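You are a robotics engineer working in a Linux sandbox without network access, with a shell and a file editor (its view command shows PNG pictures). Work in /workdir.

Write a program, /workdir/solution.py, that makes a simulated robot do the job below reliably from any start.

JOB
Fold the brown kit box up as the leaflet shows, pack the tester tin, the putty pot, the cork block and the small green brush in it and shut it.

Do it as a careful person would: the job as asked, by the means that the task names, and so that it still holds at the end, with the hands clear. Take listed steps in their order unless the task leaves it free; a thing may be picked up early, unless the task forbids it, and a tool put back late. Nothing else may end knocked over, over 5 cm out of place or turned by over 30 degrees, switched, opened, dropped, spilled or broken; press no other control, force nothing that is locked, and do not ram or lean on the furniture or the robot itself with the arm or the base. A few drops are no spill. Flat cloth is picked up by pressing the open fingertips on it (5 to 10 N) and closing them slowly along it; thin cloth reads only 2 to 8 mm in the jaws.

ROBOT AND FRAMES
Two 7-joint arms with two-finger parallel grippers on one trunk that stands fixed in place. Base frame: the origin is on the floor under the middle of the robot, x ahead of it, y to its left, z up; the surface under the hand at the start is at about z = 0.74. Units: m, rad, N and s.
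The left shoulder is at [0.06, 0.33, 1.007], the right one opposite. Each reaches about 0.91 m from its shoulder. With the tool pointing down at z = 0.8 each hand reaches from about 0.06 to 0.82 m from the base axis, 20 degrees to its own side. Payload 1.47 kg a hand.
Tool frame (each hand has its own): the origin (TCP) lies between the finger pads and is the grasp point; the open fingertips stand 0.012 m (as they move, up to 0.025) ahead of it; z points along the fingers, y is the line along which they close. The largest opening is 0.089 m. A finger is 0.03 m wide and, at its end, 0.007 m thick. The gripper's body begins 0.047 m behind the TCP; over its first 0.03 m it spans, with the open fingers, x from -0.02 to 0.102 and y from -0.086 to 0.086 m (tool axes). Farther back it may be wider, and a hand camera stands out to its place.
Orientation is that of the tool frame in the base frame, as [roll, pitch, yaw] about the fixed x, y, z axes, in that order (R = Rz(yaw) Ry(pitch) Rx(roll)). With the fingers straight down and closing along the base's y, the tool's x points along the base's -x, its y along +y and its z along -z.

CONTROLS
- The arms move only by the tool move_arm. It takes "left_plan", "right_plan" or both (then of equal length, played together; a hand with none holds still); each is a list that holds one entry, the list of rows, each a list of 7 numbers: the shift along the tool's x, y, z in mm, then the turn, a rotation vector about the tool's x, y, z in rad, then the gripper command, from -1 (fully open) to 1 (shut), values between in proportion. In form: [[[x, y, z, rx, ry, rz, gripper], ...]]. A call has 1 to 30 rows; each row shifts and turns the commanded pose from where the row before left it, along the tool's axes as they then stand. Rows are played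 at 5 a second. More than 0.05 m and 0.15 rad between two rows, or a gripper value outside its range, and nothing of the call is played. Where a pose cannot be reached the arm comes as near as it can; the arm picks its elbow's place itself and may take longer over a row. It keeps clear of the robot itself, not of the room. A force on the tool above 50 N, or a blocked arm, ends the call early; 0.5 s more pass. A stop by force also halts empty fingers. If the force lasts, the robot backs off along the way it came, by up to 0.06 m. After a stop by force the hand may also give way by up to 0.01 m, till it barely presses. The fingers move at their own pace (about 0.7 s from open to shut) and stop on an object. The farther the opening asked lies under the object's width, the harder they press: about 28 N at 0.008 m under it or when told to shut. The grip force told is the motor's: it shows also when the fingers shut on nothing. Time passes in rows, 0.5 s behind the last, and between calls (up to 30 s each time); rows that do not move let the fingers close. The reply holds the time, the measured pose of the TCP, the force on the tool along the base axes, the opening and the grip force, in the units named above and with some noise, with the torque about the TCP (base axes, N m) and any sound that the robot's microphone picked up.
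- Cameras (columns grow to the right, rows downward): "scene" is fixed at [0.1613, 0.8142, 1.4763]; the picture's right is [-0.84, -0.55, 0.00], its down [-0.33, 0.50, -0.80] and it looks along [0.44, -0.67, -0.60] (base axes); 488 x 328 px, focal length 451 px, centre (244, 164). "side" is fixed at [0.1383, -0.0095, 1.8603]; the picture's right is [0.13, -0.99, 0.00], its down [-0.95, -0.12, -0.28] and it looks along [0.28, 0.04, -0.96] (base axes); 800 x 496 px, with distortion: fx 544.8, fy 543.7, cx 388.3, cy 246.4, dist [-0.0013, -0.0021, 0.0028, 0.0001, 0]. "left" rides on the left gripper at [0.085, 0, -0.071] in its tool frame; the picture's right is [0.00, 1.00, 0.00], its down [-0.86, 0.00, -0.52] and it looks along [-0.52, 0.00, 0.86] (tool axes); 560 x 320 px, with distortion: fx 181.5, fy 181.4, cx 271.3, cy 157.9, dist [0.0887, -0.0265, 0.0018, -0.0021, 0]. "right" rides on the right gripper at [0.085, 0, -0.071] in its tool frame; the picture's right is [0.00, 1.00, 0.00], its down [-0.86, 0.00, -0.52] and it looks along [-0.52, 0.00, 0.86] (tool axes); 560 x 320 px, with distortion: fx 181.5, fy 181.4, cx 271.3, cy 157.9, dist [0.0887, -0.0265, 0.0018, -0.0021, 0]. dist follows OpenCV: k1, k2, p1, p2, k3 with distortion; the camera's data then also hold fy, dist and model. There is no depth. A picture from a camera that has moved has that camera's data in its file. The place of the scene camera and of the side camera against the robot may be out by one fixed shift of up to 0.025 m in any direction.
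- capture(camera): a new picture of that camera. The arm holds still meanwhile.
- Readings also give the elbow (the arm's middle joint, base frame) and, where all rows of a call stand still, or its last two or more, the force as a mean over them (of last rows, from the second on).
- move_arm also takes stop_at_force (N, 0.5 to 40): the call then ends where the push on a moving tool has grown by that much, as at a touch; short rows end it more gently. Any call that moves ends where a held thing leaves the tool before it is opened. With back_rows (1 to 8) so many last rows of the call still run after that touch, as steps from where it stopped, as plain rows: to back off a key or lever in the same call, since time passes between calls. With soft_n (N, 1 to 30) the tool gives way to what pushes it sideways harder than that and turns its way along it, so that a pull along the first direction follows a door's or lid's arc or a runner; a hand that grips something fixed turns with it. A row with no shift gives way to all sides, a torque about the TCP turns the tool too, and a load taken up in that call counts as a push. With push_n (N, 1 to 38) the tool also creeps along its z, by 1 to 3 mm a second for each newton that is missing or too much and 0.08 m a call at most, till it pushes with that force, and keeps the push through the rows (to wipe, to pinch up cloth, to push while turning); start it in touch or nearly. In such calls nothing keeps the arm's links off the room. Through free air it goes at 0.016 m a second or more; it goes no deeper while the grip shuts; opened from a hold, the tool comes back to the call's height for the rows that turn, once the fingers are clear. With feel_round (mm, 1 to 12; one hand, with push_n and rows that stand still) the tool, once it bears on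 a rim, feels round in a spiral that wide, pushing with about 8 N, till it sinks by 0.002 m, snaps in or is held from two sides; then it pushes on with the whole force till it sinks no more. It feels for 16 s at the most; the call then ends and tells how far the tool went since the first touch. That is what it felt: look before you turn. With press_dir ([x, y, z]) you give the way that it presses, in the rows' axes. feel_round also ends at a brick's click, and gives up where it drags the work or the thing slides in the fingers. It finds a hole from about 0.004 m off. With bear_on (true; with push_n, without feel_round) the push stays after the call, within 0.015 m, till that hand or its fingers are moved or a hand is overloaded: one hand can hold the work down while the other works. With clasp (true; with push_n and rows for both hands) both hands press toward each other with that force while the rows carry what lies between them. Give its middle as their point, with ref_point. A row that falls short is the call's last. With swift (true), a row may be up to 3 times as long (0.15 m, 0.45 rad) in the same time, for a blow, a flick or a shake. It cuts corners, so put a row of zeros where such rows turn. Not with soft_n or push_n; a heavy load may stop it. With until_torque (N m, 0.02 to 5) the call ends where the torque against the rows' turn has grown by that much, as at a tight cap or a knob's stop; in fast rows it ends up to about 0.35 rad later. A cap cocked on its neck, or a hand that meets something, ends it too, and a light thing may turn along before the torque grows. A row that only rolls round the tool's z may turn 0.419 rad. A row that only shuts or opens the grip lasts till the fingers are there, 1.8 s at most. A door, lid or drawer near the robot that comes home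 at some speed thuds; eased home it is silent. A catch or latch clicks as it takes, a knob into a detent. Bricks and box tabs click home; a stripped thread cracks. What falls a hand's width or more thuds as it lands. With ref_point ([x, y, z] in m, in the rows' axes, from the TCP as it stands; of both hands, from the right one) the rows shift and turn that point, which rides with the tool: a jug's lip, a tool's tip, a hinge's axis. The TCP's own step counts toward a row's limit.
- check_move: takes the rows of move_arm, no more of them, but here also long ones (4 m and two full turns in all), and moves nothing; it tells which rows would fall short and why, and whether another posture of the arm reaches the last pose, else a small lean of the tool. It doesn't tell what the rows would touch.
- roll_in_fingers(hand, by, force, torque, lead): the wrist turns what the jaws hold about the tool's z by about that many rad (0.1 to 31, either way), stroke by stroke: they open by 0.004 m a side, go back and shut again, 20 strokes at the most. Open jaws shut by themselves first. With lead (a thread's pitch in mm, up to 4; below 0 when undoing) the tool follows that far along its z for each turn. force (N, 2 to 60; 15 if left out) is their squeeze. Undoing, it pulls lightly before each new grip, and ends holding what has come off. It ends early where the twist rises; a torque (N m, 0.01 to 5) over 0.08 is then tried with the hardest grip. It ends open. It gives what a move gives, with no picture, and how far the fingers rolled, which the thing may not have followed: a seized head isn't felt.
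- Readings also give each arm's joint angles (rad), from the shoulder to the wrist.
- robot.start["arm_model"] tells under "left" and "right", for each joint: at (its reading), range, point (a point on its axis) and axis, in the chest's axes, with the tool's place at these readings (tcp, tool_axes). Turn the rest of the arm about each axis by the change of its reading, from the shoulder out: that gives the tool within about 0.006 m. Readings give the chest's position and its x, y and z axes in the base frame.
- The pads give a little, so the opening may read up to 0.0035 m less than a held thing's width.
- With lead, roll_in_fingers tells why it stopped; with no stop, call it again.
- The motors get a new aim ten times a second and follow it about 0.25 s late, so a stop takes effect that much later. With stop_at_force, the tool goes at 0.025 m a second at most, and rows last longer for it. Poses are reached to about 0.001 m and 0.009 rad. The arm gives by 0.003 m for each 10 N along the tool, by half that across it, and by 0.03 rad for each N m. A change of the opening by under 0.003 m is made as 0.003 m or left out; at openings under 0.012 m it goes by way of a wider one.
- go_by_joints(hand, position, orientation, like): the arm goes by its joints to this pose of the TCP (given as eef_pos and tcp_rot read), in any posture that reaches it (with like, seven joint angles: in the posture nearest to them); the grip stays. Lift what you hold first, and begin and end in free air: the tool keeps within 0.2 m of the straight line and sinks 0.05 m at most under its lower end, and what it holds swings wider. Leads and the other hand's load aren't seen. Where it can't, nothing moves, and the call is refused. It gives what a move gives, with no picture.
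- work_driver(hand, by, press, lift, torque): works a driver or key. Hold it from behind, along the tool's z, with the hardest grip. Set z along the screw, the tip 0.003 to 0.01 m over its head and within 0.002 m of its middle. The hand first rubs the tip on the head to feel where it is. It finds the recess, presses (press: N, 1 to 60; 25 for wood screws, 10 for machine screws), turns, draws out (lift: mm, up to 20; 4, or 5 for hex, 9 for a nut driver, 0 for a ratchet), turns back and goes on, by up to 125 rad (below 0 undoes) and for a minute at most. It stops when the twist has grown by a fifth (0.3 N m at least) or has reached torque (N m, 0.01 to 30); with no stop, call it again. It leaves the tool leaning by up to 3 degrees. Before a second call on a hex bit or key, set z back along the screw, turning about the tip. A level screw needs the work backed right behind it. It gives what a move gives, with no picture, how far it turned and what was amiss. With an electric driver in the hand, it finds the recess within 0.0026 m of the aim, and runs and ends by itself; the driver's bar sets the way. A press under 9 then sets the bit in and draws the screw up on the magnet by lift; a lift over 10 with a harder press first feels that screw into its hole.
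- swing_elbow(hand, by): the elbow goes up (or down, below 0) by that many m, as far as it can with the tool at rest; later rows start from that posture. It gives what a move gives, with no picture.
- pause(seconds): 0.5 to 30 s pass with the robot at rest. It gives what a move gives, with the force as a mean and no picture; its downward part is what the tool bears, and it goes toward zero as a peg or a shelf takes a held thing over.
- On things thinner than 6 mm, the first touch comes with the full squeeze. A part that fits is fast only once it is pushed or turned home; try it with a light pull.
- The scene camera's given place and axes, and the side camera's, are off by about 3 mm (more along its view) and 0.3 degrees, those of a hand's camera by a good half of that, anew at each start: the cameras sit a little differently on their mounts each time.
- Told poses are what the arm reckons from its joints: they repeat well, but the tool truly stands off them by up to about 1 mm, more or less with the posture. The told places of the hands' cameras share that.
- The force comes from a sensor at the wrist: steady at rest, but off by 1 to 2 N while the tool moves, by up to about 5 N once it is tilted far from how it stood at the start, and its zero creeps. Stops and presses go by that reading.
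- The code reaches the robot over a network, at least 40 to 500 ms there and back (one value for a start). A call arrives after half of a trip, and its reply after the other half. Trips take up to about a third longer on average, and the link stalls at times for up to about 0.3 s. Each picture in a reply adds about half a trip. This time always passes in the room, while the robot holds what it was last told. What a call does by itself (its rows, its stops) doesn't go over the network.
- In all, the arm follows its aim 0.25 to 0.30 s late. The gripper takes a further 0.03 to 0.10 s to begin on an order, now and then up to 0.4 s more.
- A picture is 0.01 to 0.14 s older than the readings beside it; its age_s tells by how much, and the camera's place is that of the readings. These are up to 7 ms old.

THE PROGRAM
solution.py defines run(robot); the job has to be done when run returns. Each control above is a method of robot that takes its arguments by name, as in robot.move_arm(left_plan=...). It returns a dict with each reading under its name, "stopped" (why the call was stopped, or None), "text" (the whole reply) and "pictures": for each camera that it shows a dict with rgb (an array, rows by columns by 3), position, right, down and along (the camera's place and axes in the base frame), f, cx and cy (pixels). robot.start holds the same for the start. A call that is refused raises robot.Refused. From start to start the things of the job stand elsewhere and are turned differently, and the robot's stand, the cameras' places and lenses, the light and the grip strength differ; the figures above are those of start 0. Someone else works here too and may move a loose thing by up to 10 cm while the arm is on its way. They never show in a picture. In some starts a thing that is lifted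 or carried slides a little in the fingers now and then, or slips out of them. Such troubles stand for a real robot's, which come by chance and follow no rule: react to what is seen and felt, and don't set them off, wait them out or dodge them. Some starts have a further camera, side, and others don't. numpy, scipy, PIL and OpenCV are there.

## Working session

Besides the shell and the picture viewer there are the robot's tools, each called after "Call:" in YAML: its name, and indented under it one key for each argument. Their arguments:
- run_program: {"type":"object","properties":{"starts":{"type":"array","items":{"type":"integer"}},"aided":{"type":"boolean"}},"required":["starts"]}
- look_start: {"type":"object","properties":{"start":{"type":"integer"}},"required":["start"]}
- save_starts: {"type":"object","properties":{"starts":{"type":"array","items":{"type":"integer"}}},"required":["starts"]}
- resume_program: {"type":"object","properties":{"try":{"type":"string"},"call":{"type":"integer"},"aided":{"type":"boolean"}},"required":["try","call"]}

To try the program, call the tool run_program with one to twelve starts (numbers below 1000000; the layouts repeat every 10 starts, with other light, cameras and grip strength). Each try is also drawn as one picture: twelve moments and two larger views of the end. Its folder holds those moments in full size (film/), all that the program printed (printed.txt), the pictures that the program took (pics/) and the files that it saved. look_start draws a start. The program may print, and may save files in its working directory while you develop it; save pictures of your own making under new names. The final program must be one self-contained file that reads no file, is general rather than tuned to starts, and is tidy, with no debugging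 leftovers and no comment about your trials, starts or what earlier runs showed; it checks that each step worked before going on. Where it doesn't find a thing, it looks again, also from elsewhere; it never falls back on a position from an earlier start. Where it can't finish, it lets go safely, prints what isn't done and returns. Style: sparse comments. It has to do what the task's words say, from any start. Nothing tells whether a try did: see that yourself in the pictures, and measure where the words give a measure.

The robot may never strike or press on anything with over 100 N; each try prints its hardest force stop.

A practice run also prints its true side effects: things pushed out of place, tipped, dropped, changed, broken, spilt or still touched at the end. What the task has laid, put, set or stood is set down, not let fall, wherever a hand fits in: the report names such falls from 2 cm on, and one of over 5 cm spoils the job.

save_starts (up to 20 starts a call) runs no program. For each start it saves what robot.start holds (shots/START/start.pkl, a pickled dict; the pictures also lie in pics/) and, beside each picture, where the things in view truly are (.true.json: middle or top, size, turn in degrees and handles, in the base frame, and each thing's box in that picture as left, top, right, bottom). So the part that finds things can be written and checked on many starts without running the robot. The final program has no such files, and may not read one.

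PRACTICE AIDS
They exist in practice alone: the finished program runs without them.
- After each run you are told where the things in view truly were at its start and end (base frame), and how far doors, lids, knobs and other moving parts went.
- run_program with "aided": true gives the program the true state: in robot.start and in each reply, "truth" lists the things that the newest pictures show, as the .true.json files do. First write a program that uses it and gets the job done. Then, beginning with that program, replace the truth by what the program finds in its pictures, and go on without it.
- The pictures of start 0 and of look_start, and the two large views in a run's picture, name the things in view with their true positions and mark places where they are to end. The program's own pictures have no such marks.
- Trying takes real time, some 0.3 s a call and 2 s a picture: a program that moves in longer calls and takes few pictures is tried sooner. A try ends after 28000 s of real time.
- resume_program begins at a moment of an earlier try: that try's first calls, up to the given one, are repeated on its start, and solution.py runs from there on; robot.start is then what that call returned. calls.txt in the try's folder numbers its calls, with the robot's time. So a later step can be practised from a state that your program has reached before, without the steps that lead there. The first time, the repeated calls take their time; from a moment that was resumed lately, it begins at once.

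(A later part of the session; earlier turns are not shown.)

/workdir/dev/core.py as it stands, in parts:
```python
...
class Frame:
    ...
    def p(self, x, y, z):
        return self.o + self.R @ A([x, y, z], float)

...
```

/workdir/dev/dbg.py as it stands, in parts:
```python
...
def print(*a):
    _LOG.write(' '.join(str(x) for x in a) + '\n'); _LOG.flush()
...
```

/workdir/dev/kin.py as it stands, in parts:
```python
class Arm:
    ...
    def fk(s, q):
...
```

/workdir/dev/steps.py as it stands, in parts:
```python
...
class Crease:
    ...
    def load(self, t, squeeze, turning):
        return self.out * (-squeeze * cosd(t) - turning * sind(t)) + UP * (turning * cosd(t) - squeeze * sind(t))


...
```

```bash
cd /workdir && cat dev/dbg.py dev/mk.sh dev/x4.py dev/vis.py dev/tape.py dev/mont.py dev/kin.py
```

```text
np.set_printoptions(precision=1, suppress=True, linewidth=170)
_LOG = open('log.txt', 'w')
def print(*a):
    _LOG.write(' '.join(str(x) for x in a) + '\n'); _LOG.flush()
KEYS = {'right side': 'rs', 'left side': 'ls', 'right front ear': 'rfe', 'left front ear': 'lfe', 'right back ear': 'rbe',
        'left back ear': 'lbe', 'front wall': 'fw', 'wall top': 'wt', 'inner wall': 'iw', 'back wall': 'bw', 'lid': 'lid',
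        'right lid wing': 'rw', 'left lid wing': 'lw', 'lid flap': 'flap'}
SEEN = {}
SHOWN = {}
def truth(H):
    T = {t['name'].replace('brown kit box ', ''): t for t in H.read.get('truth', [])}
    SEEN.update(T)
    return T
def true_box(H):
    truth(H)
    t = SEEN['brown kit box']
    return Frame(t['centre'][0] * 1000, t['centre'][1] * 1000, t['yaw'] + 90, 740)
def true_angle(H, k):
    truth(H)
    return [t['now'] for n, t in SEEN.items() if KEYS.get(n, n) == k][0]
_calls = [0]
def note(H, B, tag, hands=HANDS):
    out = '#%d %5.1f %-9s' % (_calls[0], H.read['t'], tag)
    for h in hands:
        p, R = H.pose(h)
        out += ' %s%s F%s w%.0f' % (h[0], B.local(p + R[:, 2] * tip_depth(H.width(h))), B.R.T @ H.force(h), H.width(h))
    T = truth(H)
    for n, t in sorted(T.items()):
        if 'now' in t and abs(t['now']) > 0.6 and abs(t['now'] - SHOWN.get(n, 0)) > 1.5:
            SHOWN[n] = t['now']
            out += ' %s=%.0f' % (KEYS.get(n, n), t['now'])
    bx = T.get('brown kit box')
    if bx:
        out += ' box%s %.0f t%s' % (np.round(B.local(A(bx['centre']) * 1000)), bx['yaw'] + 90 - B.yaw, bx['tilt'])
    extra = [l for l in H.reply['text'].split('\n') if not l.startswith(('t:', 'left_', 'right_', 'left joints', 'right joints', 'chest', 'stopped'))]
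    print(out, *extra)

import pickle, builtins
class Tape:
    """Records replies; on a resume the first calls are answered from an earlier record."""
    def __init__(s, robot):
        s.robot, s.Refused, s.items, s.old = robot, robot.Refused, [], []
        s.start = robot.start
        if RESUME:
            import glob
            s.start, s.old = pickle.load(open(glob.glob('/workdir/runs/%03d_*/tape.pkl' % RESUME[0])[0], 'rb'))
            s.old = s.old[:RESUME[1]]
    def __getattr__(s, name):
        def call(**kw):
            n = len(s.items)
            if n < len(s.old):
                nm, k, reply = s.old[n]
                same = nm == name and k.keys() == kw.keys() and all(
                    k[a] == kw[a] or (np.shape(k[a]) == np.shape(kw[a]) and np.allclose(k[a], kw[a], atol=0.02)) for a in k)
                if not same:
                    print('TAPE MISMATCH at call', n + 1, nm, name)
                    if nm != name: raise Abort
                kw = k
            else:
                reply = getattr(s.robot, name)(**kw)
            s.items.append((name, kw, reply))
            _calls[0] = n + 1
            return reply
        return call
    def save(s):
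        pickle.dump((dict(s.start), [(a, b, dict(c)) for a, b, c in s.items]), open('tape.pkl', 'wb'))
def taped(main, robot):
    import traceback
    T = Tape(robot)
    try:
        main(T)
    except Abort:
        print('abort')
        T.capture(camera='scene')
    except Exception:
        print(traceback.format_exc())
    T.save()
def run(robot):
    taped(main, robot)
#!/bin/bash
# mk.sh MAINFILE [RUN CALL]
cd /workdir
if [ -n "$2" ]; then R="($2, $3)"; else R=None; fi
{ cat dev/core.py; echo "RESUME = $R"; cat dev/dbg.py dev/steps.py dev/$1; } > solution.py
python3 -c "import ast;ast.parse(open('/workdir/solution.py').read())"
def main(robot):
    H = Hands(robot); B = true_box(H)
    T = dict(SEEN)
    def facing(h, p, turn=0):
        az = np.degrees(np.arctan2(330 - SIGN[h] * p[1], p[0] - 60))
        turn = max(turn, 25 - az)
        return down([-cosd(turn), -SIGN[h] * sind(turn)])
    ps = {h: A([380, SIGN[h] * 190, 1000.]) for h in HANDS}
    H.move({h: [(ps[h], facing(h, ps[h]), 0)] for h in HANDS}, swift=True)
    H.look('left'); H.look('right'); note(H, B, 'survey')
    T.update(SEEN)
    B = true_box(H)
    ps = {'right': B.p(0, -171, 110), 'left': B.p(0, 60, 100)}
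    H.move({'right': [(ps['right'], facing('right', ps['right'], -B.yaw), 0)],
            'left': [(ps['left'], rot(B.d(-1, 0), 25) @ facing('left', ps['left'], B.yaw), 0)]}, swift=True)
    H.look('left'); H.look('right'); note(H, B, 'hover')
    print(H.read['left_joint angles'], H.read['right_joint angles'])
    T.update(SEEN)
    ps = {'right': A(T['small green brush']['centre']) * 1000 + A([-20, 0, 100]), 'left': A(T['cork block']['centre']) * 1000 + A([-30, 0, 100])}
    H.move({h: [(ps[h], facing(h, ps[h]), 70)] for h in HANDS}, swift=True)
    H.look('left'); H.look('right'); note(H, B, 'items')
    print(H.read['left_joint angles'], H.read['right_joint angles'])
import numpy as np, cv2, json
A=np.array
def load(path):
    c=json.load(open(path+'.json'))
    c={k:(A(v) if isinstance(v,list) else v) for k,v in c.items()}
    c['rgb']=cv2.imread(path+'.png')[...,::-1].copy()
    return c
def project(c,P):
    d=A(P,float)-c['position']
    z=d@c['along']; z=np.where(z>1e-3,z,1e-3)
    x=d@c['right']/z; y=d@c['down']/z
    if 'dist' in c:
        k1,k2,p1,p2,k3=c['dist']
        r2=x*x+y*y
        bad=r2>3.2
        k=1+k1*r2+k2*r2**2+k3*r2**3
        x,y=x*k+2*p1*x*y+p2*(r2+2*x*x), y*k+p1*(r2+2*y*y)+2*p2*x*y
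        x=np.where(bad,1e3,x)
    return np.stack([c['f']*x+c['cx'], c.get('fy',c['f'])*y+c['cy']],-1)
def rect(c,o,ang,xr,yr,res,z):
    X=A([np.cos(ang),np.sin(ang),0]);Y=A([-np.sin(ang),np.cos(ang),0])
    xs=np.arange(xr[1],xr[0],-res); ys=np.arange(yr[1],yr[0],-res)
    P=A([o[0],o[1],z])+xs[:,None,None]*X+ys[None,:,None]*Y
    uv=project(c,P).astype(np.float32)
    return cv2.remap(c['rgb'],uv[...,0],uv[...,1],cv2.INTER_CUBIC)
def grid(im,xr,yr,res,st=0.02):
    im=im.copy()
    for x in np.arange(np.ceil(xr[0]/st)*st,xr[1],st):
        r=int(round((xr[1]-x)/res)); im[r:r+1,::4]=(0,255,255); cv2.putText(im,'%d'%round(x*1000),(2,r-2),0,.4,(255,255,0),1)
    for y in np.arange(np.ceil(yr[0]/st)*st,yr[1],st):
        r=int(round((yr[1]-y)/res)); im[::4,r:r+1]=(0,255,255); cv2.putText(im,'%d'%round(y*1000),(r+2,12),0,.4,(255,255,0),1)
    return im
import sys,pickle,glob,numpy as np
np.set_printoptions(precision=1,suppress=True,linewidth=170)
s,it=pickle.load(open(glob.glob('/workdir/runs/%03d_*/tape.pkl'%int(sys.argv[1]))[0],'rb'))
for n in map(int,sys.argv[2:]):
    nm,kw,r=it[n-1]
    print('##',n,nm)
    for k,v in kw.items(): print(k,np.array(v[0]) if 'plan' in k else v)
    print('\n'.join(l for l in r['text'].split('\n') if not l.startswith('chest') and 'allow a turn' not in l))
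import sys, glob, cv2, numpy as np, os
# mont.py RUN [filter] [cols] [width] [from] [to]
run=sorted(glob.glob('/workdir/runs/%03d_*'%int(sys.argv[1])))[0]
flt=sys.argv[2] if len(sys.argv)>2 else ''
cols=int(sys.argv[3]) if len(sys.argv)>3 else 3
W=int(sys.argv[4]) if len(sys.argv)>4 else 560
fs=[f for f in sorted(glob.glob(run+'/pics/*.png'),key=lambda f:int(os.path.basename(f).split('_')[0])) if any(k in os.path.basename(f) for k in flt.split(',')) and not os.path.basename(f).startswith('000')]
a=int(sys.argv[5]) if len(sys.argv)>5 else 0
b=int(sys.argv[6]) if len(sys.argv)>6 else None
fs=fs[a:b]
H=int(W*0.6)
ims=[]
for f in fs:
    im=cv2.imread(f); k=min(W/im.shape[1],H/im.shape[0])
    im=(255*(im/255.)**0.75).astype(np.uint8)
    im=cv2.resize(im,None,fx=k,fy=k,interpolation=cv2.INTER_CUBIC)
    c=np.zeros((H,W,3),np.uint8); c[:im.shape[0],:im.shape[1]]=im[:H,:W]
    cv2.putText(c,os.path.basename(f)[:-4],(4,16),0,.55,(0,255,255),2); ims.append(c)
while len(ims)%cols: ims.append(ims[0]*0)
cv2.imwrite('/workdir/tmp/m.png',np.vstack([np.hstack(ims[i:i+cols]) for i in range(0,len(ims),cols)]))
print(len(fs))
class Arm:
    def __init__(s, model, chest):
        s.q0 = A(model['at']); s.lim = A(model['range'])
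        s.pt = A(model['point']) + chest; s.ax = A(model['axis'])
        s.ax /= np.linalg.norm(s.ax, axis=1)[:, None]
        s.tcp = A(model['tcp']) + chest
        s.R0 = Rot.from_matrix(A(model['tool_axes']).T).as_matrix()
    def fk(s, q):
        R, t = np.eye(3), np.zeros(3)
        pts, axes = [], []
        for p, a, d in zip(s.pt, s.ax, A(q) - s.q0):
            pts.append(R @ p + t); axes.append(R @ a)
            Q = cv2.Rodrigues(a * d)[0]
            t = R @ (p - Q @ p) + t; R = R @ Q
        p = R @ s.tcp + t
        pts, axes = A(pts), A(axes)
        J = np.vstack([np.cross(axes, p - pts).T, axes.T])
        return p, R @ s.R0, J, pts
```

```bash
cd /workdir && python3 - <<'E'
import pickle,glob,numpy as np,cv2
ims=[]
for st in (21,23,25,27):
    s,it=pickle.load(open(glob.glob('runs/042_start%d/tape.pkl'%st)[0],'rb'))
    pics=[r['pictures'][k['camera']] for n,k,r in it if n=='capture']
    ims.append(np.hstack([p['rgb'] for p in pics[:2]]))
    print(st,[ (t['name'],t['centre']) for t in s['truth'] if t['name'] in('brown kit box','box leaflet')])
cv2.imwrite('tmp/m.png',np.vstack(ims)[...,::-1])
print(s.keys()); print([ (t) for t in s['truth'] if 'kit box ' not in t['name']])
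E
```

```text
21 [('brown kit box', [0.465, -0.046, 0.741])]
23 [('brown kit box', [0.458, 0.037, 0.741])]
25 [('brown kit box', [0.484, -0.002, 0.741])]
27 [('brown kit box', [0.544, -0.008, 0.741])]
dict_keys(['stopped', 'text', 't', 'left_eef_pos', 'left_tcp_rot', 'left_wrist_force', 'left_moment', 'left_grip_width', 'left_grip_force', 'left_joint angles', 'left_elbow', 'right_eef_pos', 'right_tcp_rot', 'right_wrist_force', 'right_moment', 'right_grip_width', 'right_grip_force', 'right_joint angles', 'right_elbow', 'chest position', 'chest axes', 'truth', 'pictures', 'arm_model'])
[{'name': 'brown kit box', 'centre': [0.544, -0.008, 0.741], 'size': [0.213, 0.153, 0.003], 'yaw': -105.0, 'tilt': 0, 'foot_top_z': [0.74, 0.743]}, {'name': 'tester tin', 'centre': [0.483, 0.263, 0.751], 'size': [0.054, 0.054, 0.023], 'yaw': -143.0, 'tilt': 0, 'foot_top_z': [0.74, 0.763]}, {'name': 'putty pot', 'centre': [0.445, -0.198, 0.751], 'size': [0.049, 0.049, 0.022], 'yaw': 122.0, 'tilt': 0, 'foot_top_z': [0.74, 0.762]}, {'name': 'cork block', 'centre': [0.601, 0.247, 0.75], 'size': [0.069, 0.043, 0.02], 'yaw': 68.0, 'tilt': 0, 'foot_top_z': [0.74, 0.76]}, {'name': 'small green brush', 'centre': [0.568, -0.262, 0.748], 'size': [0.126, 0.025, 0.016], 'yaw': 72.0, 'tilt': 0, 'foot_top_z': [0.74, 0.756]}]
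```

View /workdir/tmp/m.png

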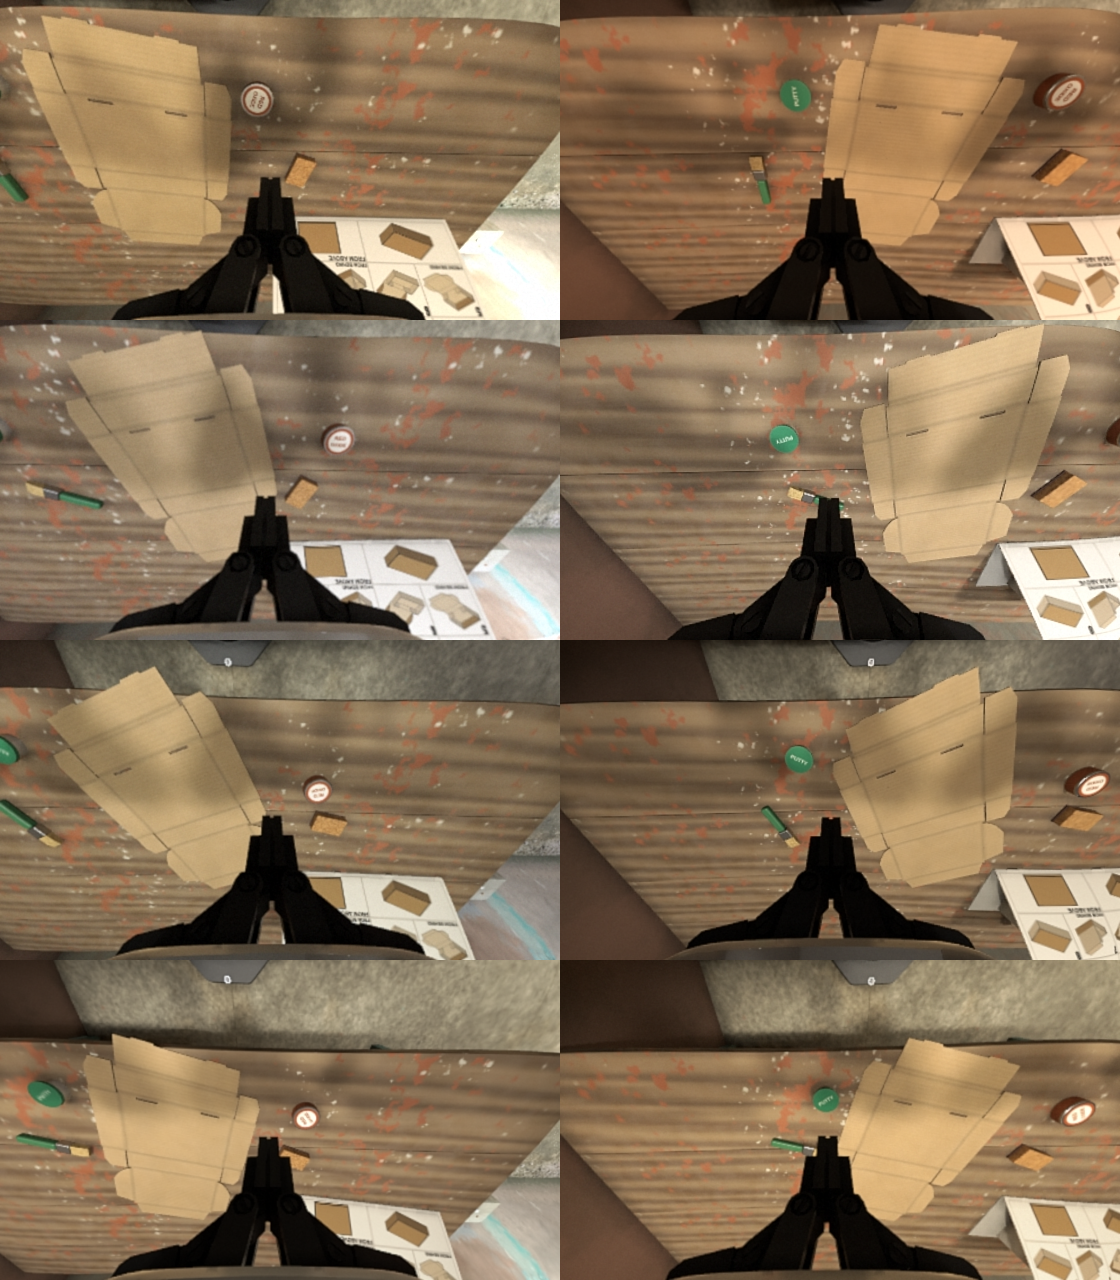

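```bash
cd /workdir && python3 - <<'E'
import pickle,glob,numpy as np,cv2
s,it=pickle.load(open(glob.glob('runs/041_*/tape.pkl')[0],'rb'))
ims=[]
for i,(n,k,r) in enumerate(it):
    if n=='capture' and k['camera'] in('left','right'):
        im=r['pictures'][k['camera']]['rgb'].copy()
        cv2.putText(im,'%d %s'%(i+1,k['camera']),(4,16),0,.55,(255,255,0),2)
        ims.append(im)
ims=ims[2:]
while len(ims)%2: ims.append(ims[0]*0)
cv2.imwrite('tmp/m.png',np.vstack([np.hstack(ims[i:i+2]) for i in range(0,len(ims),2)])[...,::-1])
print(len(ims))
E
```

```text
8
```

View /workdir/tmp/m.png

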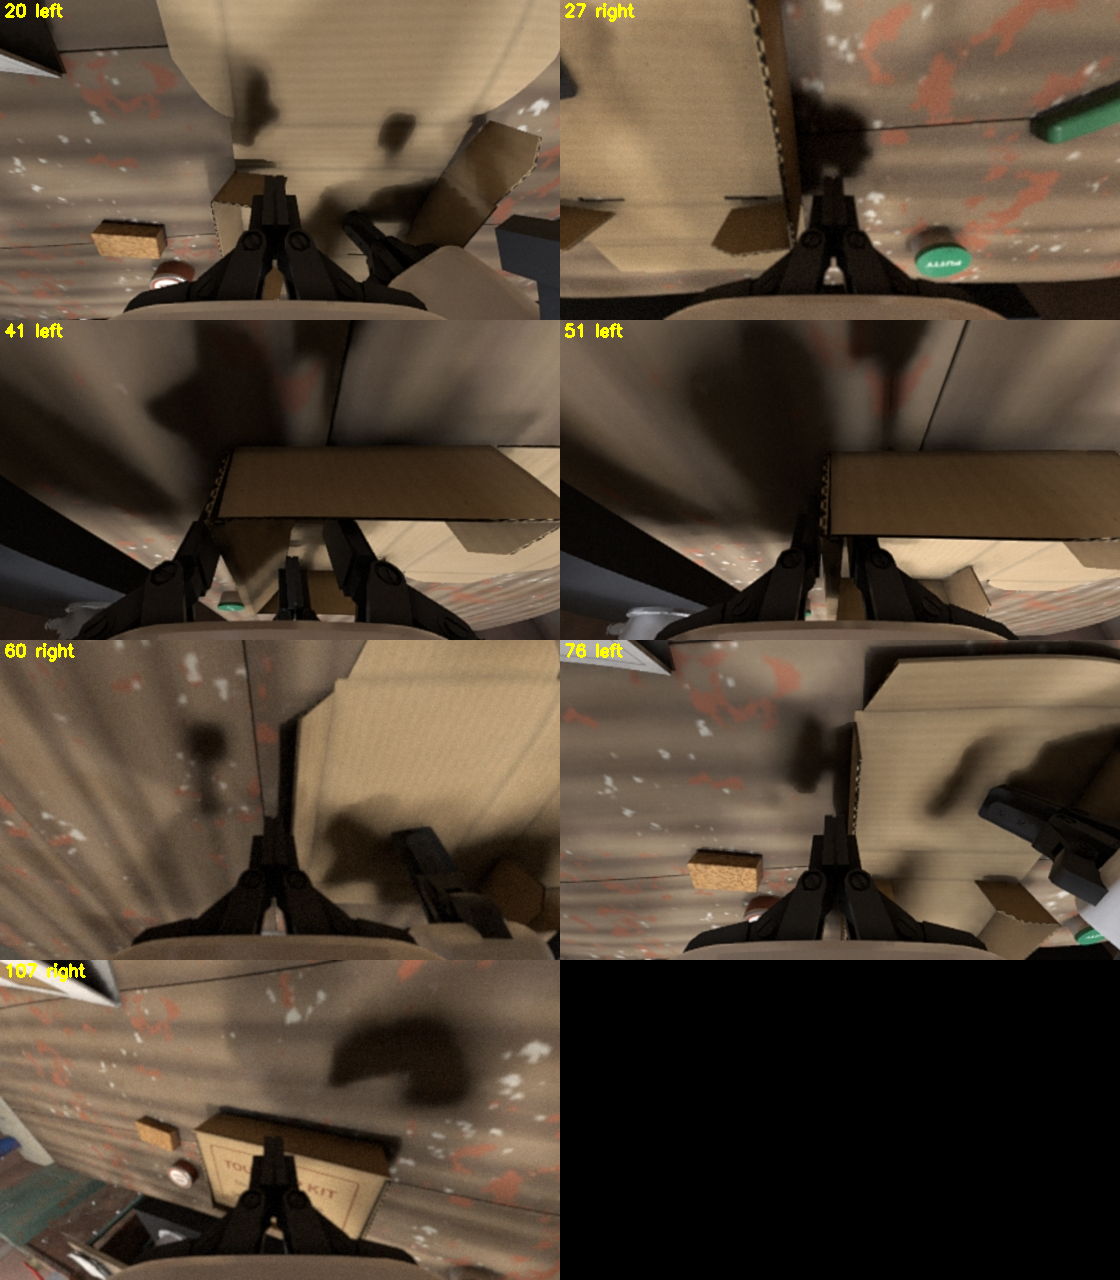

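```bash
cd /workdir && cat > dev/ikfit.py <<'E'
import pickle,glob,numpy as np,cv2,sys
from scipy.spatial.transform import Rotation as Rot
A=np.array
exec(open('/workdir/dev/kin.py').read())
np.set_printoptions(precision=2,suppress=True,linewidth=170)
def segs(path):
    s,it=pickle.load(open(path,'rb'))
    last=s
    for n,k,r in it:
        if n=='move_arm':
            for h in('left','right'):
                if h+'_plan' in k and not r['stopped']:
                    yield s,h,A(last[h+'_joint angles']),A(k[h+'_plan'][0]),A(r[h+'_joint angles'])
        if 'left_joint angles' in r: last=r
def play(arm,q,rows,W,null):
    p,R,_,_=arm.fk(q)
    for row in rows:
        n=max(1,int(np.ceil(max(np.linalg.norm(row[:3])/25,np.linalg.norm(row[3:6])/.12))))
        p0,R0=p,R
        for i in range(1,n+1):
            p=p0+R0@row[:3]/1000*i/n; R=R0@cv2.Rodrigues(row[3:6]*i/n)[0]
            for k in range(2):
                pp,RR,J,_=arm.fk(q)
                e=np.r_[p-pp,cv2.Rodrigues(R@RR.T)[0][:,0]]
                JW=J*W
                Ji=JW.T@np.linalg.inv(JW@J.T+1e-5*np.eye(6))
                dq=Ji@e
                if k==0 and null is not None: dq+=(np.eye(7)-Ji@J)@null(q)/n
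                q=np.clip(q+dq,arm.lim[:,0],arm.lim[:,1])
    return q
if __name__=='__main__':
    D=[x for p in glob.glob('/workdir/runs/041_*/tape.pkl')+sorted(glob.glob('/workdir/runs/042_*/tape.pkl')) for x in segs(p)]
    print(len(D)); s=D[0][0]; print(A(s['arm_model']['left']['range']))
    out=[]
    for s,h,q0,rows,q1 in D:
        arm=Arm(s['arm_model'][h],A(s['chest position']))
        q=play(arm,q0,rows,np.ones(7),None)
        out.append((h,q0,q1,q,len(rows)))
    E=A([o[3]-o[2] for o in out])
    print('rms',np.sqrt((E**2).mean(0)))
    for i in np.argsort(-np.abs(E).max(1))[:25]: print(i,out[i][0][0],out[i][4],out[i][1],out[i][2],E[i])
E
python3 dev/ikfit.py
```

```text
171
[[-3.05  3.05]
 [-2.02  2.06]
 [-3.05  3.05]
 [-0.05  3.16]
 [-3.05  3.05]
 [-1.66  3.11]
 [-3.05  3.05]]
rms [0.29 0.08 0.25 0.02 0.32 0.21 0.09]
87 r 15 [ 0.21  1.03 -0.13  1.21  1.18  1.08 -2.05] [-0.66  1.19  0.94  2.64 -0.69 -1.31 -2.56] [ 2.91  0.32 -2.16  0.2   3.74  2.66 -0.49]
83 l 19 [ 1.25  0.23 -0.56  2.41  0.79  0.49  1.52] [-0.44  0.63  0.98  2.33 -0.34  0.29 -2.5 ] [ 1.06 -0.29 -0.97 -0.06  1.28  0.17 -0.56]
167 l 3 [ 1.03 -0.51 -0.52  2.36 -0.26  1.24 -2.47] [ 2.23 -0.4  -1.94  2.31  0.1   0.68 -2.96] [-1.13  0.64  1.07 -0.06  0.72  0.24 -0.1 ]
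114 r 4 [ 1.35 -0.63 -0.76  2.34 -0.43  1.31 -2.31] [ 2.22 -0.22 -1.94  2.31 -0.3   0.78 -2.49] [-1.1   0.34  1.07  0.    0.43 -0.02 -0.32]
119 l 4 [ 0.67 -0.44 -0.22  2.36 -0.1   1.22 -2.62] [-0.15  0.34  0.72  2.19  0.35  0.55 -3.05] [ 0.86 -0.07 -0.9  -0.04  0.4   0.13 -0.  ]
106 l 5 [-1.38 -0.22  2.15  2.64 -0.5  -0.13 -1.81] [-1.18 -0.09  1.94  2.58 -0.36  0.03 -2.01] [ 0.5   0.38 -0.54 -0.1  -0.89  0.28  0.65]
131 l 3 [ 1.07 -0.52 -0.55  2.36 -0.28  1.25 -2.44] [ 2.41 -0.09 -1.93  2.5   0.66  0.4  -3.04] [-0.8   0.18  0.8  -0.02  0.28  0.1  -0.02]
113 l 4 [ 0.64 -0.44 -0.2   2.36 -0.09  1.22 -2.62] [ 0.04  0.36  0.5   2.1   0.42  0.58 -3.05] [ 0.6  -0.03 -0.63 -0.02  0.31  0.1  -0.  ]
137 l 4 [ 0.67 -0.44 -0.23  2.36 -0.1   1.22 -2.61] [-0.01  0.49  0.35  1.83  0.33  0.92 -3.05] [ 0.48 -0.01 -0.56 -0.03  0.29  0.1  -0.  ]
169 l 3 [ 2.23 -0.4  -1.94  2.31  0.1   0.68 -2.96] [ 1.23 -0.17 -1.33  2.45 -0.25  0.74 -2.52] [ 0.54  0.32 -0.54  0.    0.45 -0.01 -0.34]
126 r 4 [ 1.35 -0.63 -0.76  2.34 -0.43  1.32 -2.3 ] [ 2.   -0.16 -1.74  2.37 -0.24  0.75 -2.53] [ 0.4   0.12 -0.41  0.    0.17 -0.01 -0.12]
91 l 10 [-0.55  0.49  1.14  2.32 -0.27  0.42 -2.47] [-1.11 -0.17  1.9   2.7  -0.34 -0.11 -1.96] [-0.04 -0.    0.   -0.02 -0.21 -0.    0.17]
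145 l 4 [ 1.52  0.21 -0.95  2.38  1.04  0.47 -3.06] [ 1.07  0.28 -1.07  2.23  0.34  0.81 -2.95] [ 0.13  0.11 -0.15 -0.02  0.15  0.04 -0.1 ]
108 l 5 [-1.18 -0.09  1.94  2.58 -0.36  0.03 -2.01] [-1.72 -0.23  2.5   2.58 -0.09 -0.12 -2.22] [ 0.   -0.    0.02 -0.    0.13  0.   -0.1 ]
156 r 4 [ 1.35 -0.63 -0.76  2.34 -0.43  1.31 -2.31] [ 1.37  0.31 -1.06  2.2   0.37  0.82 -2.81] [ 0.09  0.07 -0.11 -0.01  0.1   0.03 -0.07]
25 r 21 [ 1.17  0.61 -0.84  2.03  0.64  0.79  0.02] [ 1.47  0.39 -0.97  2.35  0.56  0.64  0.14] [-0.09 -0.05  0.09  0.01 -0.08 -0.03  0.06]
89 l 6 [-0.34  0.58  0.9   2.31 -0.37  0.29 -2.44] [-0.55  0.49  1.14  2.32 -0.27  0.42 -2.47] [ 0.07 -0.09 -0.03 -0.06  0.05  0.08  0.02]
143 l 3 [ 1.2  -0.56 -0.65  2.35 -0.35  1.27 -2.38] [ 1.52  0.21 -0.95  2.38  1.04  0.47 -3.06] [ 0.08  0.03 -0.09 -0.    0.04  0.02  0.01]
27 r 7 [ 1.47  0.3  -1.06  2.43  0.47  0.61  0.11] [ 2.38  0.58 -1.42  2.55  0.93  0.74  1.84] [-0.02 -0.08  0.02  0.01 -0.08 -0.06  0.05]
158 r 3 [ 1.37  0.31 -1.06  2.2   0.37  0.82 -2.81] [ 1.02  0.38 -0.93  2.1   0.4   0.85 -2.99] [ 0.07  0.04 -0.08 -0.01  0.07  0.02 -0.05]
85 l 12 [-0.44  0.63  0.98  2.33 -0.34  0.29 -2.5 ] [-0.34  0.58  0.9   2.31 -0.37  0.29 -2.44] [-0.04  0.08 -0.01  0.03 -0.01 -0.07 -0.05]
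97 l 8 [-1.3  -0.23  2.09  2.71 -0.33 -0.21 -1.95] [ 0.17 -0.21  0.71  2.66 -0.12  0.16 -2.14] [ 0.07 -0.02 -0.08 -0.    0.02 -0.   -0.02]
93 l 3 [-1.11 -0.17  1.9   2.7  -0.34 -0.11 -1.96] [-1.3  -0.22  2.09  2.71 -0.33 -0.2  -1.95] [-0.06 -0.02  0.07  0.01 -0.   -0.01  0.  ]
109 l 4 [-1.72 -0.23  2.51  2.59 -0.09 -0.12 -2.22] [-0.95 -0.03  1.68  2.56 -0.49  0.09 -1.94] [ 0.06 -0.01 -0.05  0.01  0.05 -0.01 -0.04]
100 l 2 [-0.26 -0.1   1.05  2.65 -0.54  0.05 -1.81] [-0.99 -0.09  1.74  2.62 -0.72  0.01 -1.66] [-0.02 -0.02 -0.   -0.01 -0.05 -0.02  0.05]
```

```bash
cd /workdir && python3 - <<'E'
import pickle,glob,numpy as np
np.set_printoptions(precision=2,suppress=True,linewidth=170)
A=np.array
for st in range(30):
    s=pickle.load(open('shots/%d/start.pkl'%st,'rb')) if st<20 else pickle.load(open('runs/042_start%d/tape.pkl'%st,'rb'))[0]
    if st%10 in (0,3,5,8) or abs(s['right_joint angles'][6]+2.5)>.4 or abs(s['left_joint angles'][6]+2.5)>.4:
        print(st,A(s['left_eef_pos']),A(s['left_joint angles']),A(s['right_eef_pos']),A(s['right_joint angles']),A(s['chest position']),list(s['pictures']))
print()
for st in range(20,30):
    s,it=pickle.load(open('runs/042_start%d/tape.pkl'%st,'rb'))
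    T0={t['name']:t for t in s['truth']}; T1={}
    first={}
    for n,k,r in [(0,0,s)]+it:
        for t in r.get('truth',[]):
            first.setdefault(t['name'],t); T1[t['name']]=t
    print(st,' '.join('%s(%d,%d,%d)'%(n.split()[-1],first[n]['centre'][0]*1e3,first[n]['centre'][1]*1e3,first[n]['yaw']) for n in ('brown kit box','tester tin','cork block','putty pot','small green brush','box leaflet') if n in first),[n for n in first if 'centre' in first[n] and np.linalg.norm(A(first[n]['centre'])-T1[n]['centre'])>.003])
print(first['box leaflet'])
E
```

```text
0 [0.37 0.12 1.07] [ 1.06 -0.36 -0.38  2.07 -0.13  1.41 -2.42] [ 0.47 -0.26  1.  ] [ 1.59 -0.6  -1.16  2.11 -0.56  1.34 -2.5 ] [-0.   -0.    1.01] ['scene', 'right', 'left', 'side']
3 [0.46 0.27 1.01] [ 1.46 -0.58 -1.06  2.12 -0.52  1.36 -2.54] [ 0.44 -0.14  1.01] [ 1.09 -0.2  -0.58  2.11 -0.12  1.21 -2.58] [0.   0.   1.01] ['scene', 'right', 'left', 'side']
5 [0.47 0.19 0.99] [ 0.66 -0.16 -0.3   2.13 -0.05  1.16 -2.77] [ 0.41 -0.21  1.07] [ 1.38 -0.58 -0.79  2.09 -0.4   1.49 -2.43] [-0.    0.    1.01] ['scene', 'right', 'left', 'side']
8 [0.39 0.05 1.08] [ 0.64 -0.15  0.07  1.87  0.01  1.42 -2.44] [ 0.43 -0.31  1.02] [-1.13 -0.67  0.92  2.2   0.52  1.41  2.71] [ 0.   -0.    1.01] ['scene', 'right', 'left', 'side']
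10 [0.52 0.1  0.99] [ 0.07  0.16  0.42  1.81 -0.07  1.19 -2.64] [ 0.41 -0.22  1.04] [ 1.37 -0.62 -0.81  2.18 -0.44  1.44 -2.41] [-0.    0.    1.01] ['scene', 'right', 'left', 'side']
13 [0.4  0.23 1.05] [ 0.64 -0.43 -0.28  2.19 -0.12  1.37 -2.74] [ 0.44 -0.14  1.06] [ 1.46 -0.31 -0.86  1.98 -0.24  1.38 -2.48] [-0.   -0.    1.01] ['scene', 'right', 'left', 'side']
15 [0.49 0.21 1.  ] [ 1.82 -0.53 -1.31  2.02 -0.53  1.31 -2.44] [ 0.44 -0.15  1.  ] [ 1.45 -0.35 -0.91  2.15 -0.29  1.22 -2.46] [0.   0.   1.01] ['scene', 'right', 'left', 'side']
16 [0.45 0.11 1.01] [ 0.47 -0.11  0.03  2.04  0.    1.22 -2.64] [ 0.43 -0.32  1.04] [-1.13 -0.67  0.88  2.17  0.5   1.45  2.71] [-0.    0.    1.01] ['scene', 'right', 'left', 'side']
18 [0.45 0.09 1.04] [ 0.5  -0.06  0.04  1.9   0.    1.3  -2.6 ] [ 0.37 -0.28  1.08] [ 1.25 -0.84 -0.68  2.2  -0.49  1.65 -2.43] [-0.    0.    1.01] ['scene', 'right', 'left', 'side']
20 [0.38 0.09 1.07] [ 0.74 -0.26 -0.08  2.01 -0.02  1.39 -2.48] [ 0.42 -0.19  1.05] [ 1.42 -0.53 -0.83  2.09 -0.39  1.43 -2.42] [0.   0.   1.01] ['scene', 'right', 'left', 'side']
23 [0.46 0.21 1.08] [ 1.13 -0.29 -0.71  1.94 -0.19  1.43 -2.68] [ 0.45 -0.11  0.99] [ 0.56 -0.1  -0.05  2.08 -0.01  1.16 -2.63] [-0.    0.    1.01] ['scene', 'right', 'left', 'side']
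25 [0.46 0.22 1.03] [ 1.28 -0.35 -0.88  2.06 -0.28  1.32 -2.64] [ 0.5  -0.19  0.98] [-1.21  0.48  1.71  2.02 -0.5   1.24 -2.45] [0.   0.   1.01] ['scene', 'right', 'left', 'side']
28 [0.39 0.04 1.07] [ 0.57 -0.13  0.14  1.89  0.02  1.38 -2.43] [ 0.42 -0.34  1.07] [-1.13 -0.69  0.79  2.12  0.47  1.55  2.66] [-0.   -0.    1.01] ['scene', 'right', 'left', 'side']

20 box(499,-45,-94) tin(402,176,90) block(491,198,76) pot(344,-274,96) brush(494,-371,-67) []
21 box(465,-46,-98) tin(372,168,-18) block(519,255,-18) pot(363,-247,-178) brush(544,-344,179) leaflet(758,413,-89) []
22 box(434,-53,-78) tin(372,245,96) block(511,228,-98) pot(370,-313,-86) brush(509,-308,-48) []
23 box(458,37,-77) tin(407,314,87) block(527,262,-27) pot(403,-270,-74) brush(545,-224,-113) []
24 box(537,38,-114) tin(508,287,-110) block(623,287,-66) pot(456,-247,28) brush(584,-275,74) leaflet(802,459,-98) []
25 box(484,-2,-68) tin(465,282,-77) block(551,320,-103) pot(401,-246,61) brush(565,-309,25) leaflet(816,436,-90) []
26 box(548,-68,-71) tin(410,163,149) block(567,217,-112) pot(396,-317,-7) brush(555,-360,-157) leaflet(734,362,-96) []
27 box(544,-8,-105) tin(483,263,-143) block(601,247,68) pot(445,-198,122) brush(568,-262,72) []
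28 box(519,-129,-89) tin(360,149,-139) block(511,165,-37) pot(341,-325,-12) brush(476,-387,41) leaflet(735,341,-85) []
29 box(457,85,-105) tin(377,361,-52) block(489,372,56) pot(377,-151,-13) brush(513,-281,57) leaflet(737,464,-104) []
{'name': 'box leaflet', 'centre': [0.737, 0.464, 0.873], 'size': [0.42, 0.193, 0.265], 'yaw': -104.0, 'tilt': 0, 'foot_top_z': [0.74, 1.005]}
```

```bash
cd /workdir && cut -c1-230 runs/041_*/log.txt | sed 's/  */ /g; s/\[ /[/g' | head -120
```

```text
#5 6.9 edge l[0.2 25.6 2.9] F[-3.7 6.3 23.5] w0 r[0. -161.4 -0.1] F[-0.7 -7.9 4.3] w0 box[0. 0. 1.] 0 t0
edge -0.14371079868697478 -0.14826015919368274
#6 10.6 over l[0.3 25.7 2.9] F[-3.4 6.4 23.3] w0 r[-0.5 -77.7 26.7] F[-5.2 -8.2 11.1] w0 rbe=-15 rfe=-15 rs=143 box[0. 0. 1.] 0 t0
#7 18.2 held r[0. -76.4 24.9] F[-3.7 -6.6 7.3] w0 rbe=-28 rfe=-28 rs=147 box[0. 0. 1.] 0 t0
#8 19.9 free r[-0.1 -129.3 58.1] F[-0.1 0.1 -0.3] w0 rbe=-12 rfe=-12 rs=86 box[0. 0. 1.] 0 t0
#10 23.7 edge l[0. 162.3 -0.6] F[-1.9 8.8 2.3] w0 r[-0.1 -26. 3. ] F[-5.9 -6.9 30.3] w0 box[-2. -0. 1.] 0 t0
edge 0.7864541012159023 -0.63107283346028
#11 27.4 over l[0.3 78.8 26.9] F[-5.1 9.6 9.3] w0 r[0.1 -26.1 3.1] F[-5.3 -6.9 29.8] w0 lbe=-13 lfe=-13 ls=142 box[-2. -0. 1.] 0 t0
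#12 35.1 held l[0.5 77.4 25.2] F[-3.1 7.5 5.9] w0 lbe=-27 lfe=-27 ls=146 box[-2. -0. 1.] 0 t0
#13 36.9 free l[0.1 130.1 58. ] F[-0. 0.1 0. ] w0 lbe=-12 lfe=-12 ls=86 box[-2. -0. 1.] 0 t0
#15 41.6 ear l[-46.3 89.6 19.9] F[0.1 -0.3 0.6] w0 lfe=162 ls=76 box[0. 0. 1.] 0 t0
#16 43.6 free l[-101.6 68.6 66.1] F[0.1 0.2 0. ] w0 lfe=83 box[0. 0. 1.] 0 t0
#18 49.7 ear l[47.1 90.1 20. ] F[0.3 -0.5 0.3] w0 lbe=162 box[-0. 1. 1.] 0 t0
#19 51.6 free l[101.5 68.7 65.5] F[-0. 0.1 0. ] w0 lbe=86 box[1. 1. 1.] 0 t0
#21 54.3 nudged l[45.2 134.9 28.4] F[0.3 0.1 -0.1] w0 ls=86 box[0. 0. 1.] 0 t0
#23 60.3 ear r[45.7 -90.5 19.7] F[-0.1 0.3 0.3] w0 rbe=164 rs=76 box[-2. -1. 1.] 0 t0
#24 65.4 ear r[-46.4 -89.6 20.3] F[-0. 0.6 0.4] w0 rbe=83 rfe=165 box[-2. -1. 1.] 0 t0
#25 68.5 nudged r[-45.3 -134.1 27.6] F[0.1 0.2 -0.2] w0 rfe=84 rs=87 box[-3. 1. 1.] 0 t0
#29 73.2 edge l[31.9 23.3 2.9] F[5.6 2.8 30.7] w0 r[-185.7 -20.4 -0.1] F[-6.2 -0.3 2.1] w0 box[0. 0. 1.] 0 t0
edge -0.33409646586337516 -0.11939465766090507
#30 74.9 bend l[31.9 23.3 3. ] F[5.9 2.7 30.3] w0 r[-183.2 -20.6 12.9] F[-12.4 -0.8 1. ] w0 fw=2 iw=5 wt=5 box[0. 0. 1.] 0 t0
#31 76.0 bend l[31.9 23.3 3. ] F[6.5 3.3 31.7] w0 r[-179.4 -20.6 25.4] F[-13.4 0.1 3.1] w0 fw=4 iw=10 wt=11 box[0. 0. 1.] 0 t0
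#32 77.3 bend l[32. 23.3 2.9] F[6.2 3.1 31.9] w0 r[-159.8 -20.8 44.4] F[-8.7 -0.1 6.2] w0 iw=24 wt=36 box[0. 0. 1.] 0 t0
#32 77.3 bent l[32. 23.3 2.9] F[6.2 3.1 31.9] w0 r[-159.8 -20.8 44.4] F[-8.7 -0.1 6.2] w0 box[0. 0. 1.] 0 t0
#33 79.1 free r[-194.4 -20.3 4.6] F[0. -0.1 0.3] w0 fw=1 iw=8 wt=14 box[0. 0. 1.] 0 t0
#34 81.2 half r[-112.2 -20.4 77.2] F[-2.7 -1.4 0.9] w0 fw=55 iw=17 wt=30 box[0. 0. 1.] 0 t0
#35 82.8 up r[-51. -20. 75.3] F[-4. -0.7 1.9] w0 fw=91 iw=19 lfe=94 ls=84 rfe=95 wt=36 box[0. 0. 1.] 0 t0
#36 83.9 level r[-37.4 -19.9 55.2] F[-3.1 -0. 5.5] w0 iw=23 lfe=98 rfe=100 rs=85 wt=65 box[0. 0. 1.] 0 t0
#37 85.0 rolled r[-31.1 -19.8 33.6] F[0.1 0.6 4.8] w0 iw=51 lfe=94 ls=87 rfe=94 rs=87 wt=70 box[0. 0. 1.] 0 t0
#38 86.1 rolled r[-37.8 -19.7 23.8] F[2.1 0.1 4.9] w0 fw=88 iw=49 lfe=89 ls=89 rfe=89 rs=89 wt=89 box[0. 0. 1.] 0 t0
#39 88.3 alone l[-58.6 89.4 99.8] F[0.5 -0.2 0.5] w66 r[-40.4 -20.2 21.1] F[1.2 0.2 2.4] w0 iw=46 box[-7. 1. 2.] 0 t0
#40 89.5 astride l[-57.9 69.8 25.4] F[0.3 0. 0.4] w66 r[-40.7 -20.3 21. ] F[1.1 0.4 2.5] w0 box[-8. 0. 2.] 0 t0
#42 91.0 low l[-59.3 65.4 9.2] F[-1.8 0.9 -0.6] w48 r[-40.2 -20.5 21. ] F[1.9 -0.8 1.9] w0 iw=44 wt=90 box[-7. -1. 1.] -2 t0
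#43 92.3 pinch l[-66.9 65.5 10. ] F[0.2 0.2 -0.1] w26 r[-41.2 -20.5 20.5] F[-0.1 -0.1 0. ] w0 iw=65 wt=95 box[-1. 2. 3.] 0 t1
#44 94.7 shut l[-70.5 66. 9.2] F[1. 0.3 -0.3] w10 r[-41.1 -20.5 20.5] F[0. -0.1 0.1] w0 fw=90 iw=110 wt=70 box[3. 2. 2.] 0 t0
#45 96.1 shut l[-74.1 64.8 9.3] F[-0. 0.1 -0.6] w9 r[-71.2 -20. 65.9] F[-0.2 -0.3 0. ] w0 box[-0. 1. 3.] 0 t0
#47 98.5 press l[-73. 65.2 10.1] F[-0. 0.4 -0.1] w16 r[-72.2 -20.9 52.2] F[-1.3 -1. 11. ] w0 iw=96 wt=83 box[-0. 1. 1.] 0 t0 heard: click, click
#48 99.7 press l[-73.1 65.3 10.2] F[-0. 0.3 -0.1] w16 r[-71.7 -20.9 51.3] F[-0.5 -0.4 28.2] w0 iw=89 wt=90 box[-0. 1. 1.] 0 t0
#49 100.8 off l[-72.8 65.2 10. ] F[-0. 0.4 0. ] w16 r[-71.5 -19.7 70.1] F[-0.2 -0. -0.1] w0 box[-0. 1. 2.] 0 t0
#53 105.2 dragged l[-73.6 64.2 10.5] F[0. 0.3 0.1] w30 r[48.9 -19.7 85.1] F[-0.1 -0.1 0.1] w0 box[-0. -0. 2.] 0 t0
#55 109.9 edge l[179.7 22.4 4.1] F[-10.1 1.2 35. ] w0 r[314.8 -11.9 0. ] F[5.8 -0.8 3.1] w0 box[0. 0. 2.] 0 t0
edge -0.24575978099115048 -0.04845574657883844
#56 112.3 bend l[179.9 22.3 4.1] F[-9.8 1.1 34.9] w0 r[302.7 -12. 27.4] F[10.9 -1.4 4.5] w0 flap=43 box[0. 0. 2.] 0 t0
#57 115.1 again r[287. -12. 34.1] F[4.7 -1. 4.2] w0 flap=73 box[0. 0. 2.] 0 t0
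#58 116.4 over l[180. 22.4 4.1] F[-9.9 1.1 34.9] w0 r[266.1 -11.8 33.9] F[3. -0.3 2.6] w0 flap=105 box[0. 0. 2.] 0 t0
#59 118.7 free r[308.3 -12.1 44.8] F[-0.2 -0.1 0.3] w0 flap=52 box[0. 0. 2.] 0 t0
#62 123.2 edge l[191.2 22.5 2.7] F[-1. 5.9 28.1] w0 r[196.4 -147. -0.1] F[-0.5 -4.6 3.1] w0 box[-1. 1. 2.] 0 t0
edge -2.4831029118640657 -0.1252948087559389
#63 125.5 bend l[191.2 22.5 2.7] F[-1.1 6. 28.1] w0 r[196.5 -134.6 28.1] F[-0.4 -8.3 2.1] w0 rw=44 box[-1. 1. 2.] 0 t0
#64 128.2 again r[197.5 -117.9 34.3] F[-2.9 -5.5 5. ] w0 rw=74 box[-1. 1. 2.] 0 t0
#65 130.1 over l[191.2 22.6 2.7] F[-1.1 5.8 28.3] w0 r[197. -73. 13.7] F[1.2 -1.1 3.3] w0 rw=160 box[-1. 1. 2.] 0 t0
#67 134.6 free r[197.2 -115.5 54.9] F[0. -0.1 0.1] w0 rw=90 box[-1. 1. 2.] 0 t0
#69 138.6 edge l[195.9 150.8 -0.6] F[-1.9 9.4 3.7] w0 r[191.7 -21.4 2.8] F[-1.7 -4.9 30.3] w0 box[-1. -0. 2.] 0 t0
edge 1.2957736461145544 -0.6484068496836244
#70 140.8 bend l[195.9 139. 28.1] F[0.1 8. 1.7] w0 r[191.7 -21.4 2.8] F[-1.9 -4.6 30.4] w0 lw=44 box[-1. -0. 2.] 0 t0
#71 143.6 again l[196.9 122.4 34.1] F[-0.6 4.7 3. ] w0 lw=75 box[-1. -0. 2.] 0 t0
#72 145.5 over l[197.4 78. 14.1] F[1. 1.5 2.9] w0 r[191.7 -21.4 2.8] F[-1.9 -4.8 30.7] w0 lw=159 box[-1. -0. 2.] 0 t0
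#74 150.7 free l[198. 121.2 55.6] F[-0.1 0.2 -0.1] w0 lw=89 box[-1. -0. 2.] 0 t0
#78 155.3 astride l[-72.6 55.7 24.7] F[-0. 0.3 0.2] w30 r[192.4 -20.7 87.2] F[-0.7 -0.3 0.7] w0 box[0. 0. 2.] 0 t0
[373. -34. 740.] -4.0
#80 159.9 dragged l[-73.6 54.9 24.7] F[-0.1 0.2 0.3] w30 r[101. -27. 88.1] F[-0.6 -0.2 0.8] w0 iw=92 wt=88 box[-1. -1. 2.] 0 t0
#81 165.8 over l[-24.8 34.7 16.5] F[0. 1. 4.6] w0 r[267.1 -84.4 74.4] F[-1.1 -0.2 1.7] w74 box[0. 0. 1.] 0 t0
#82 169.8 pinched l[-23.5 34.3 10.8] F[-1. -1.4 41.8] w0 r[268.1 -16.3 22.4] F[2.1 -1. 2.4] w3 ls=92 flap=90 box[0. 0. 2.] 0 t0
[0.213, 1.031, -0.133, 1.21, 1.182, 1.079, -2.051] [-0.342, 0.585, 0.901, 2.313, -0.37, 0.293, -2.438]
#83 174.7 lifted l[-23.4 34.3 10.8] F[-1.2 -0.9 42.1] w0 r[36.5 -15.1 191.5] F[-1.4 1.6 -0.3] w3 bw=88 lbe=90 lid=9 box[-2. -1. 3.] -1 t1
[-0.656, 1.192, 0.937, 2.639, -0.686, -1.311, -2.564]
#85 179.3 back l[-23. 34.8 10.7] F[-1.2 -0.4 41.7] w0 r[171.8 -15. 170.3] F[-1.3 -2.4 4.2] w3 bw=50 lid=4 box[-1. -1. 3.] 0 t1
#86 181.2 free l[-23.5 34.8 67.4] F[-0. 0.2 0.3] w0 r[148.7 -68. 189.5] F[-1.7 -0.4 2.4] w74 bw=38 lbe=87 flap=52 box[-2. 2. 1.] 0 t0
#88 184.4 behind l[-84.1 25. 62.2] F[-0.1 -0.2 1. ] w0 r[261.2 -40.2 48.8] F[-0.6 0.1 0.4] w0 box[-6. 2. 1.] 2 t0
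#89 185.8 held l[-82.3 24.2 50.3] F[-4. 3.4 32. ] w0 r[261.9 -40.2 49.2] F[-0.5 -0.4 0.3] w0 box[-5. 2. 1.] 2 t0
[-0.106, 0.983, 0.571, 1.211, -0.166, 0.935, 0.377] [-1.299, -0.223, 2.089, 2.705, -0.333, -0.204, -1.95]
#90 188.7 up l[-82.2 24.2 50.3] F[-4.5 3.4 33. ] w0 r[89.6 -40.4 174.6] F[-0.1 -0.5 0.3] w0 lid=6 box[-5. 2. 2.] 2 t0
#91 190.3 lid l[-82.2 24.1 50.3] F[-4.6 3.7 33.3] w0 r[24.6 -39.8 136.8] F[0.7 -0.4 2. ] w0 lid=37 rbe=90 box[-5. 2. 1.] 2 t0
#92 191.7 lid l[-82.2 24.1 50.3] F[-4.5 3.4 33.2] w0 r[3.8 -40. 105.4] F[-0.2 -0.6 2.2] w0 lid=58 box[-5. 2. 1.] 2 t0
#93 194.0 above l[-89.6 12.8 131.5] F[0.2 -0.5 0.7] w0 r[4.5 -40.1 105.2] F[-0.3 -0.2 2.3] w0 bw=90 box[-5. 1. 1.] 2 t0
#94 195.3 taken l[-86.5 13.9 97.2] F[-0.3 0.1 2. ] w0 r[4.6 -40.2 104.8] F[-0.6 -0.3 0.6] w0 lid=64 flap=57 box[-1. 2. 1.] 1 t0
[-0.41, 0.096, 0.878, 2.342, 0.407, 0.599, 0.209] [-0.262, -0.101, 1.054, 2.653, -0.541, 0.052, -1.805]
#95 198.0 backed l[-86.6 13.4 97.3] F[0. -0.2 1.7] w0 r[94.3 -10.9 19.5] F[-0.4 -0.2 0.2] w0 lbe=90 box[-0. 1. 1.] 1 t0
#96 199.1 tuck l[-81.6 13.9 81. ] F[-3.2 0.6 2.5] w0 r[92.2 -10.7 19.8] F[3.1 -1.6 1.2] w0 lid=66 flap=85 box[-1. 1. 1.] 1 t0
#97 200.3 tuck l[-75.9 13.7 69.1] F[-5.1 0.2 2.7] w0 r[92.4 -10.6 19.8] F[4.5 -1.4 1.9] w0 lid=70 flap=105 box[-1. 1. 1.] 1 t0
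#98 201.4 tuck l[-79.1 13.3 51.3] F[-3.9 0.2 3.1] w0 r[92.2 -10.6 19.8] F[4.3 -1.4 1.9] w0 lid=78 flap=103 box[-1. 1. 1.] 1 t0
#100 204.5 tucked l[-51.9 13.7 93.9] F[-0.1 -0.3 0.8] w0 r[92.8 -10.2 19.9] F[-0.5 -0.3 0.5] w0 bw=86 lid=79 flap=92 box[-4. 2. 1.] 1 t0
#101 206.2 pressed l[-43.5 16.1 52.2] F[1.4 -0.8 3.1] w0 r[92.1 -10. 20.1] F[-0.3 -0.5 0.5] w0 bw=88 lid=94 flap=85 box[-3. 3. 1.] 0 t0
#103 212.2 off l[-44. 16. 109.4] F[-0.1 -0.3 0.9] w0 r[92.3 -9.9 20.1] F[-0.5 -0.6 0.5] w0 box[-4. 5. 1.] 0 t0
#104 213.9 off l[-44.1 16.2 109.3] F[0.1 -0.3 0.9] w0 r[117.9 -10.4 100.2] F[-0.7 -0.4 0.3] w0 box[-4. 5. 1.] 0 t0
#105 224.5 later r[117.6 -10.2 99.8] F[-0.3 -0.5 0.4] w0 box[-4. 5. 1.] 0 t0
```

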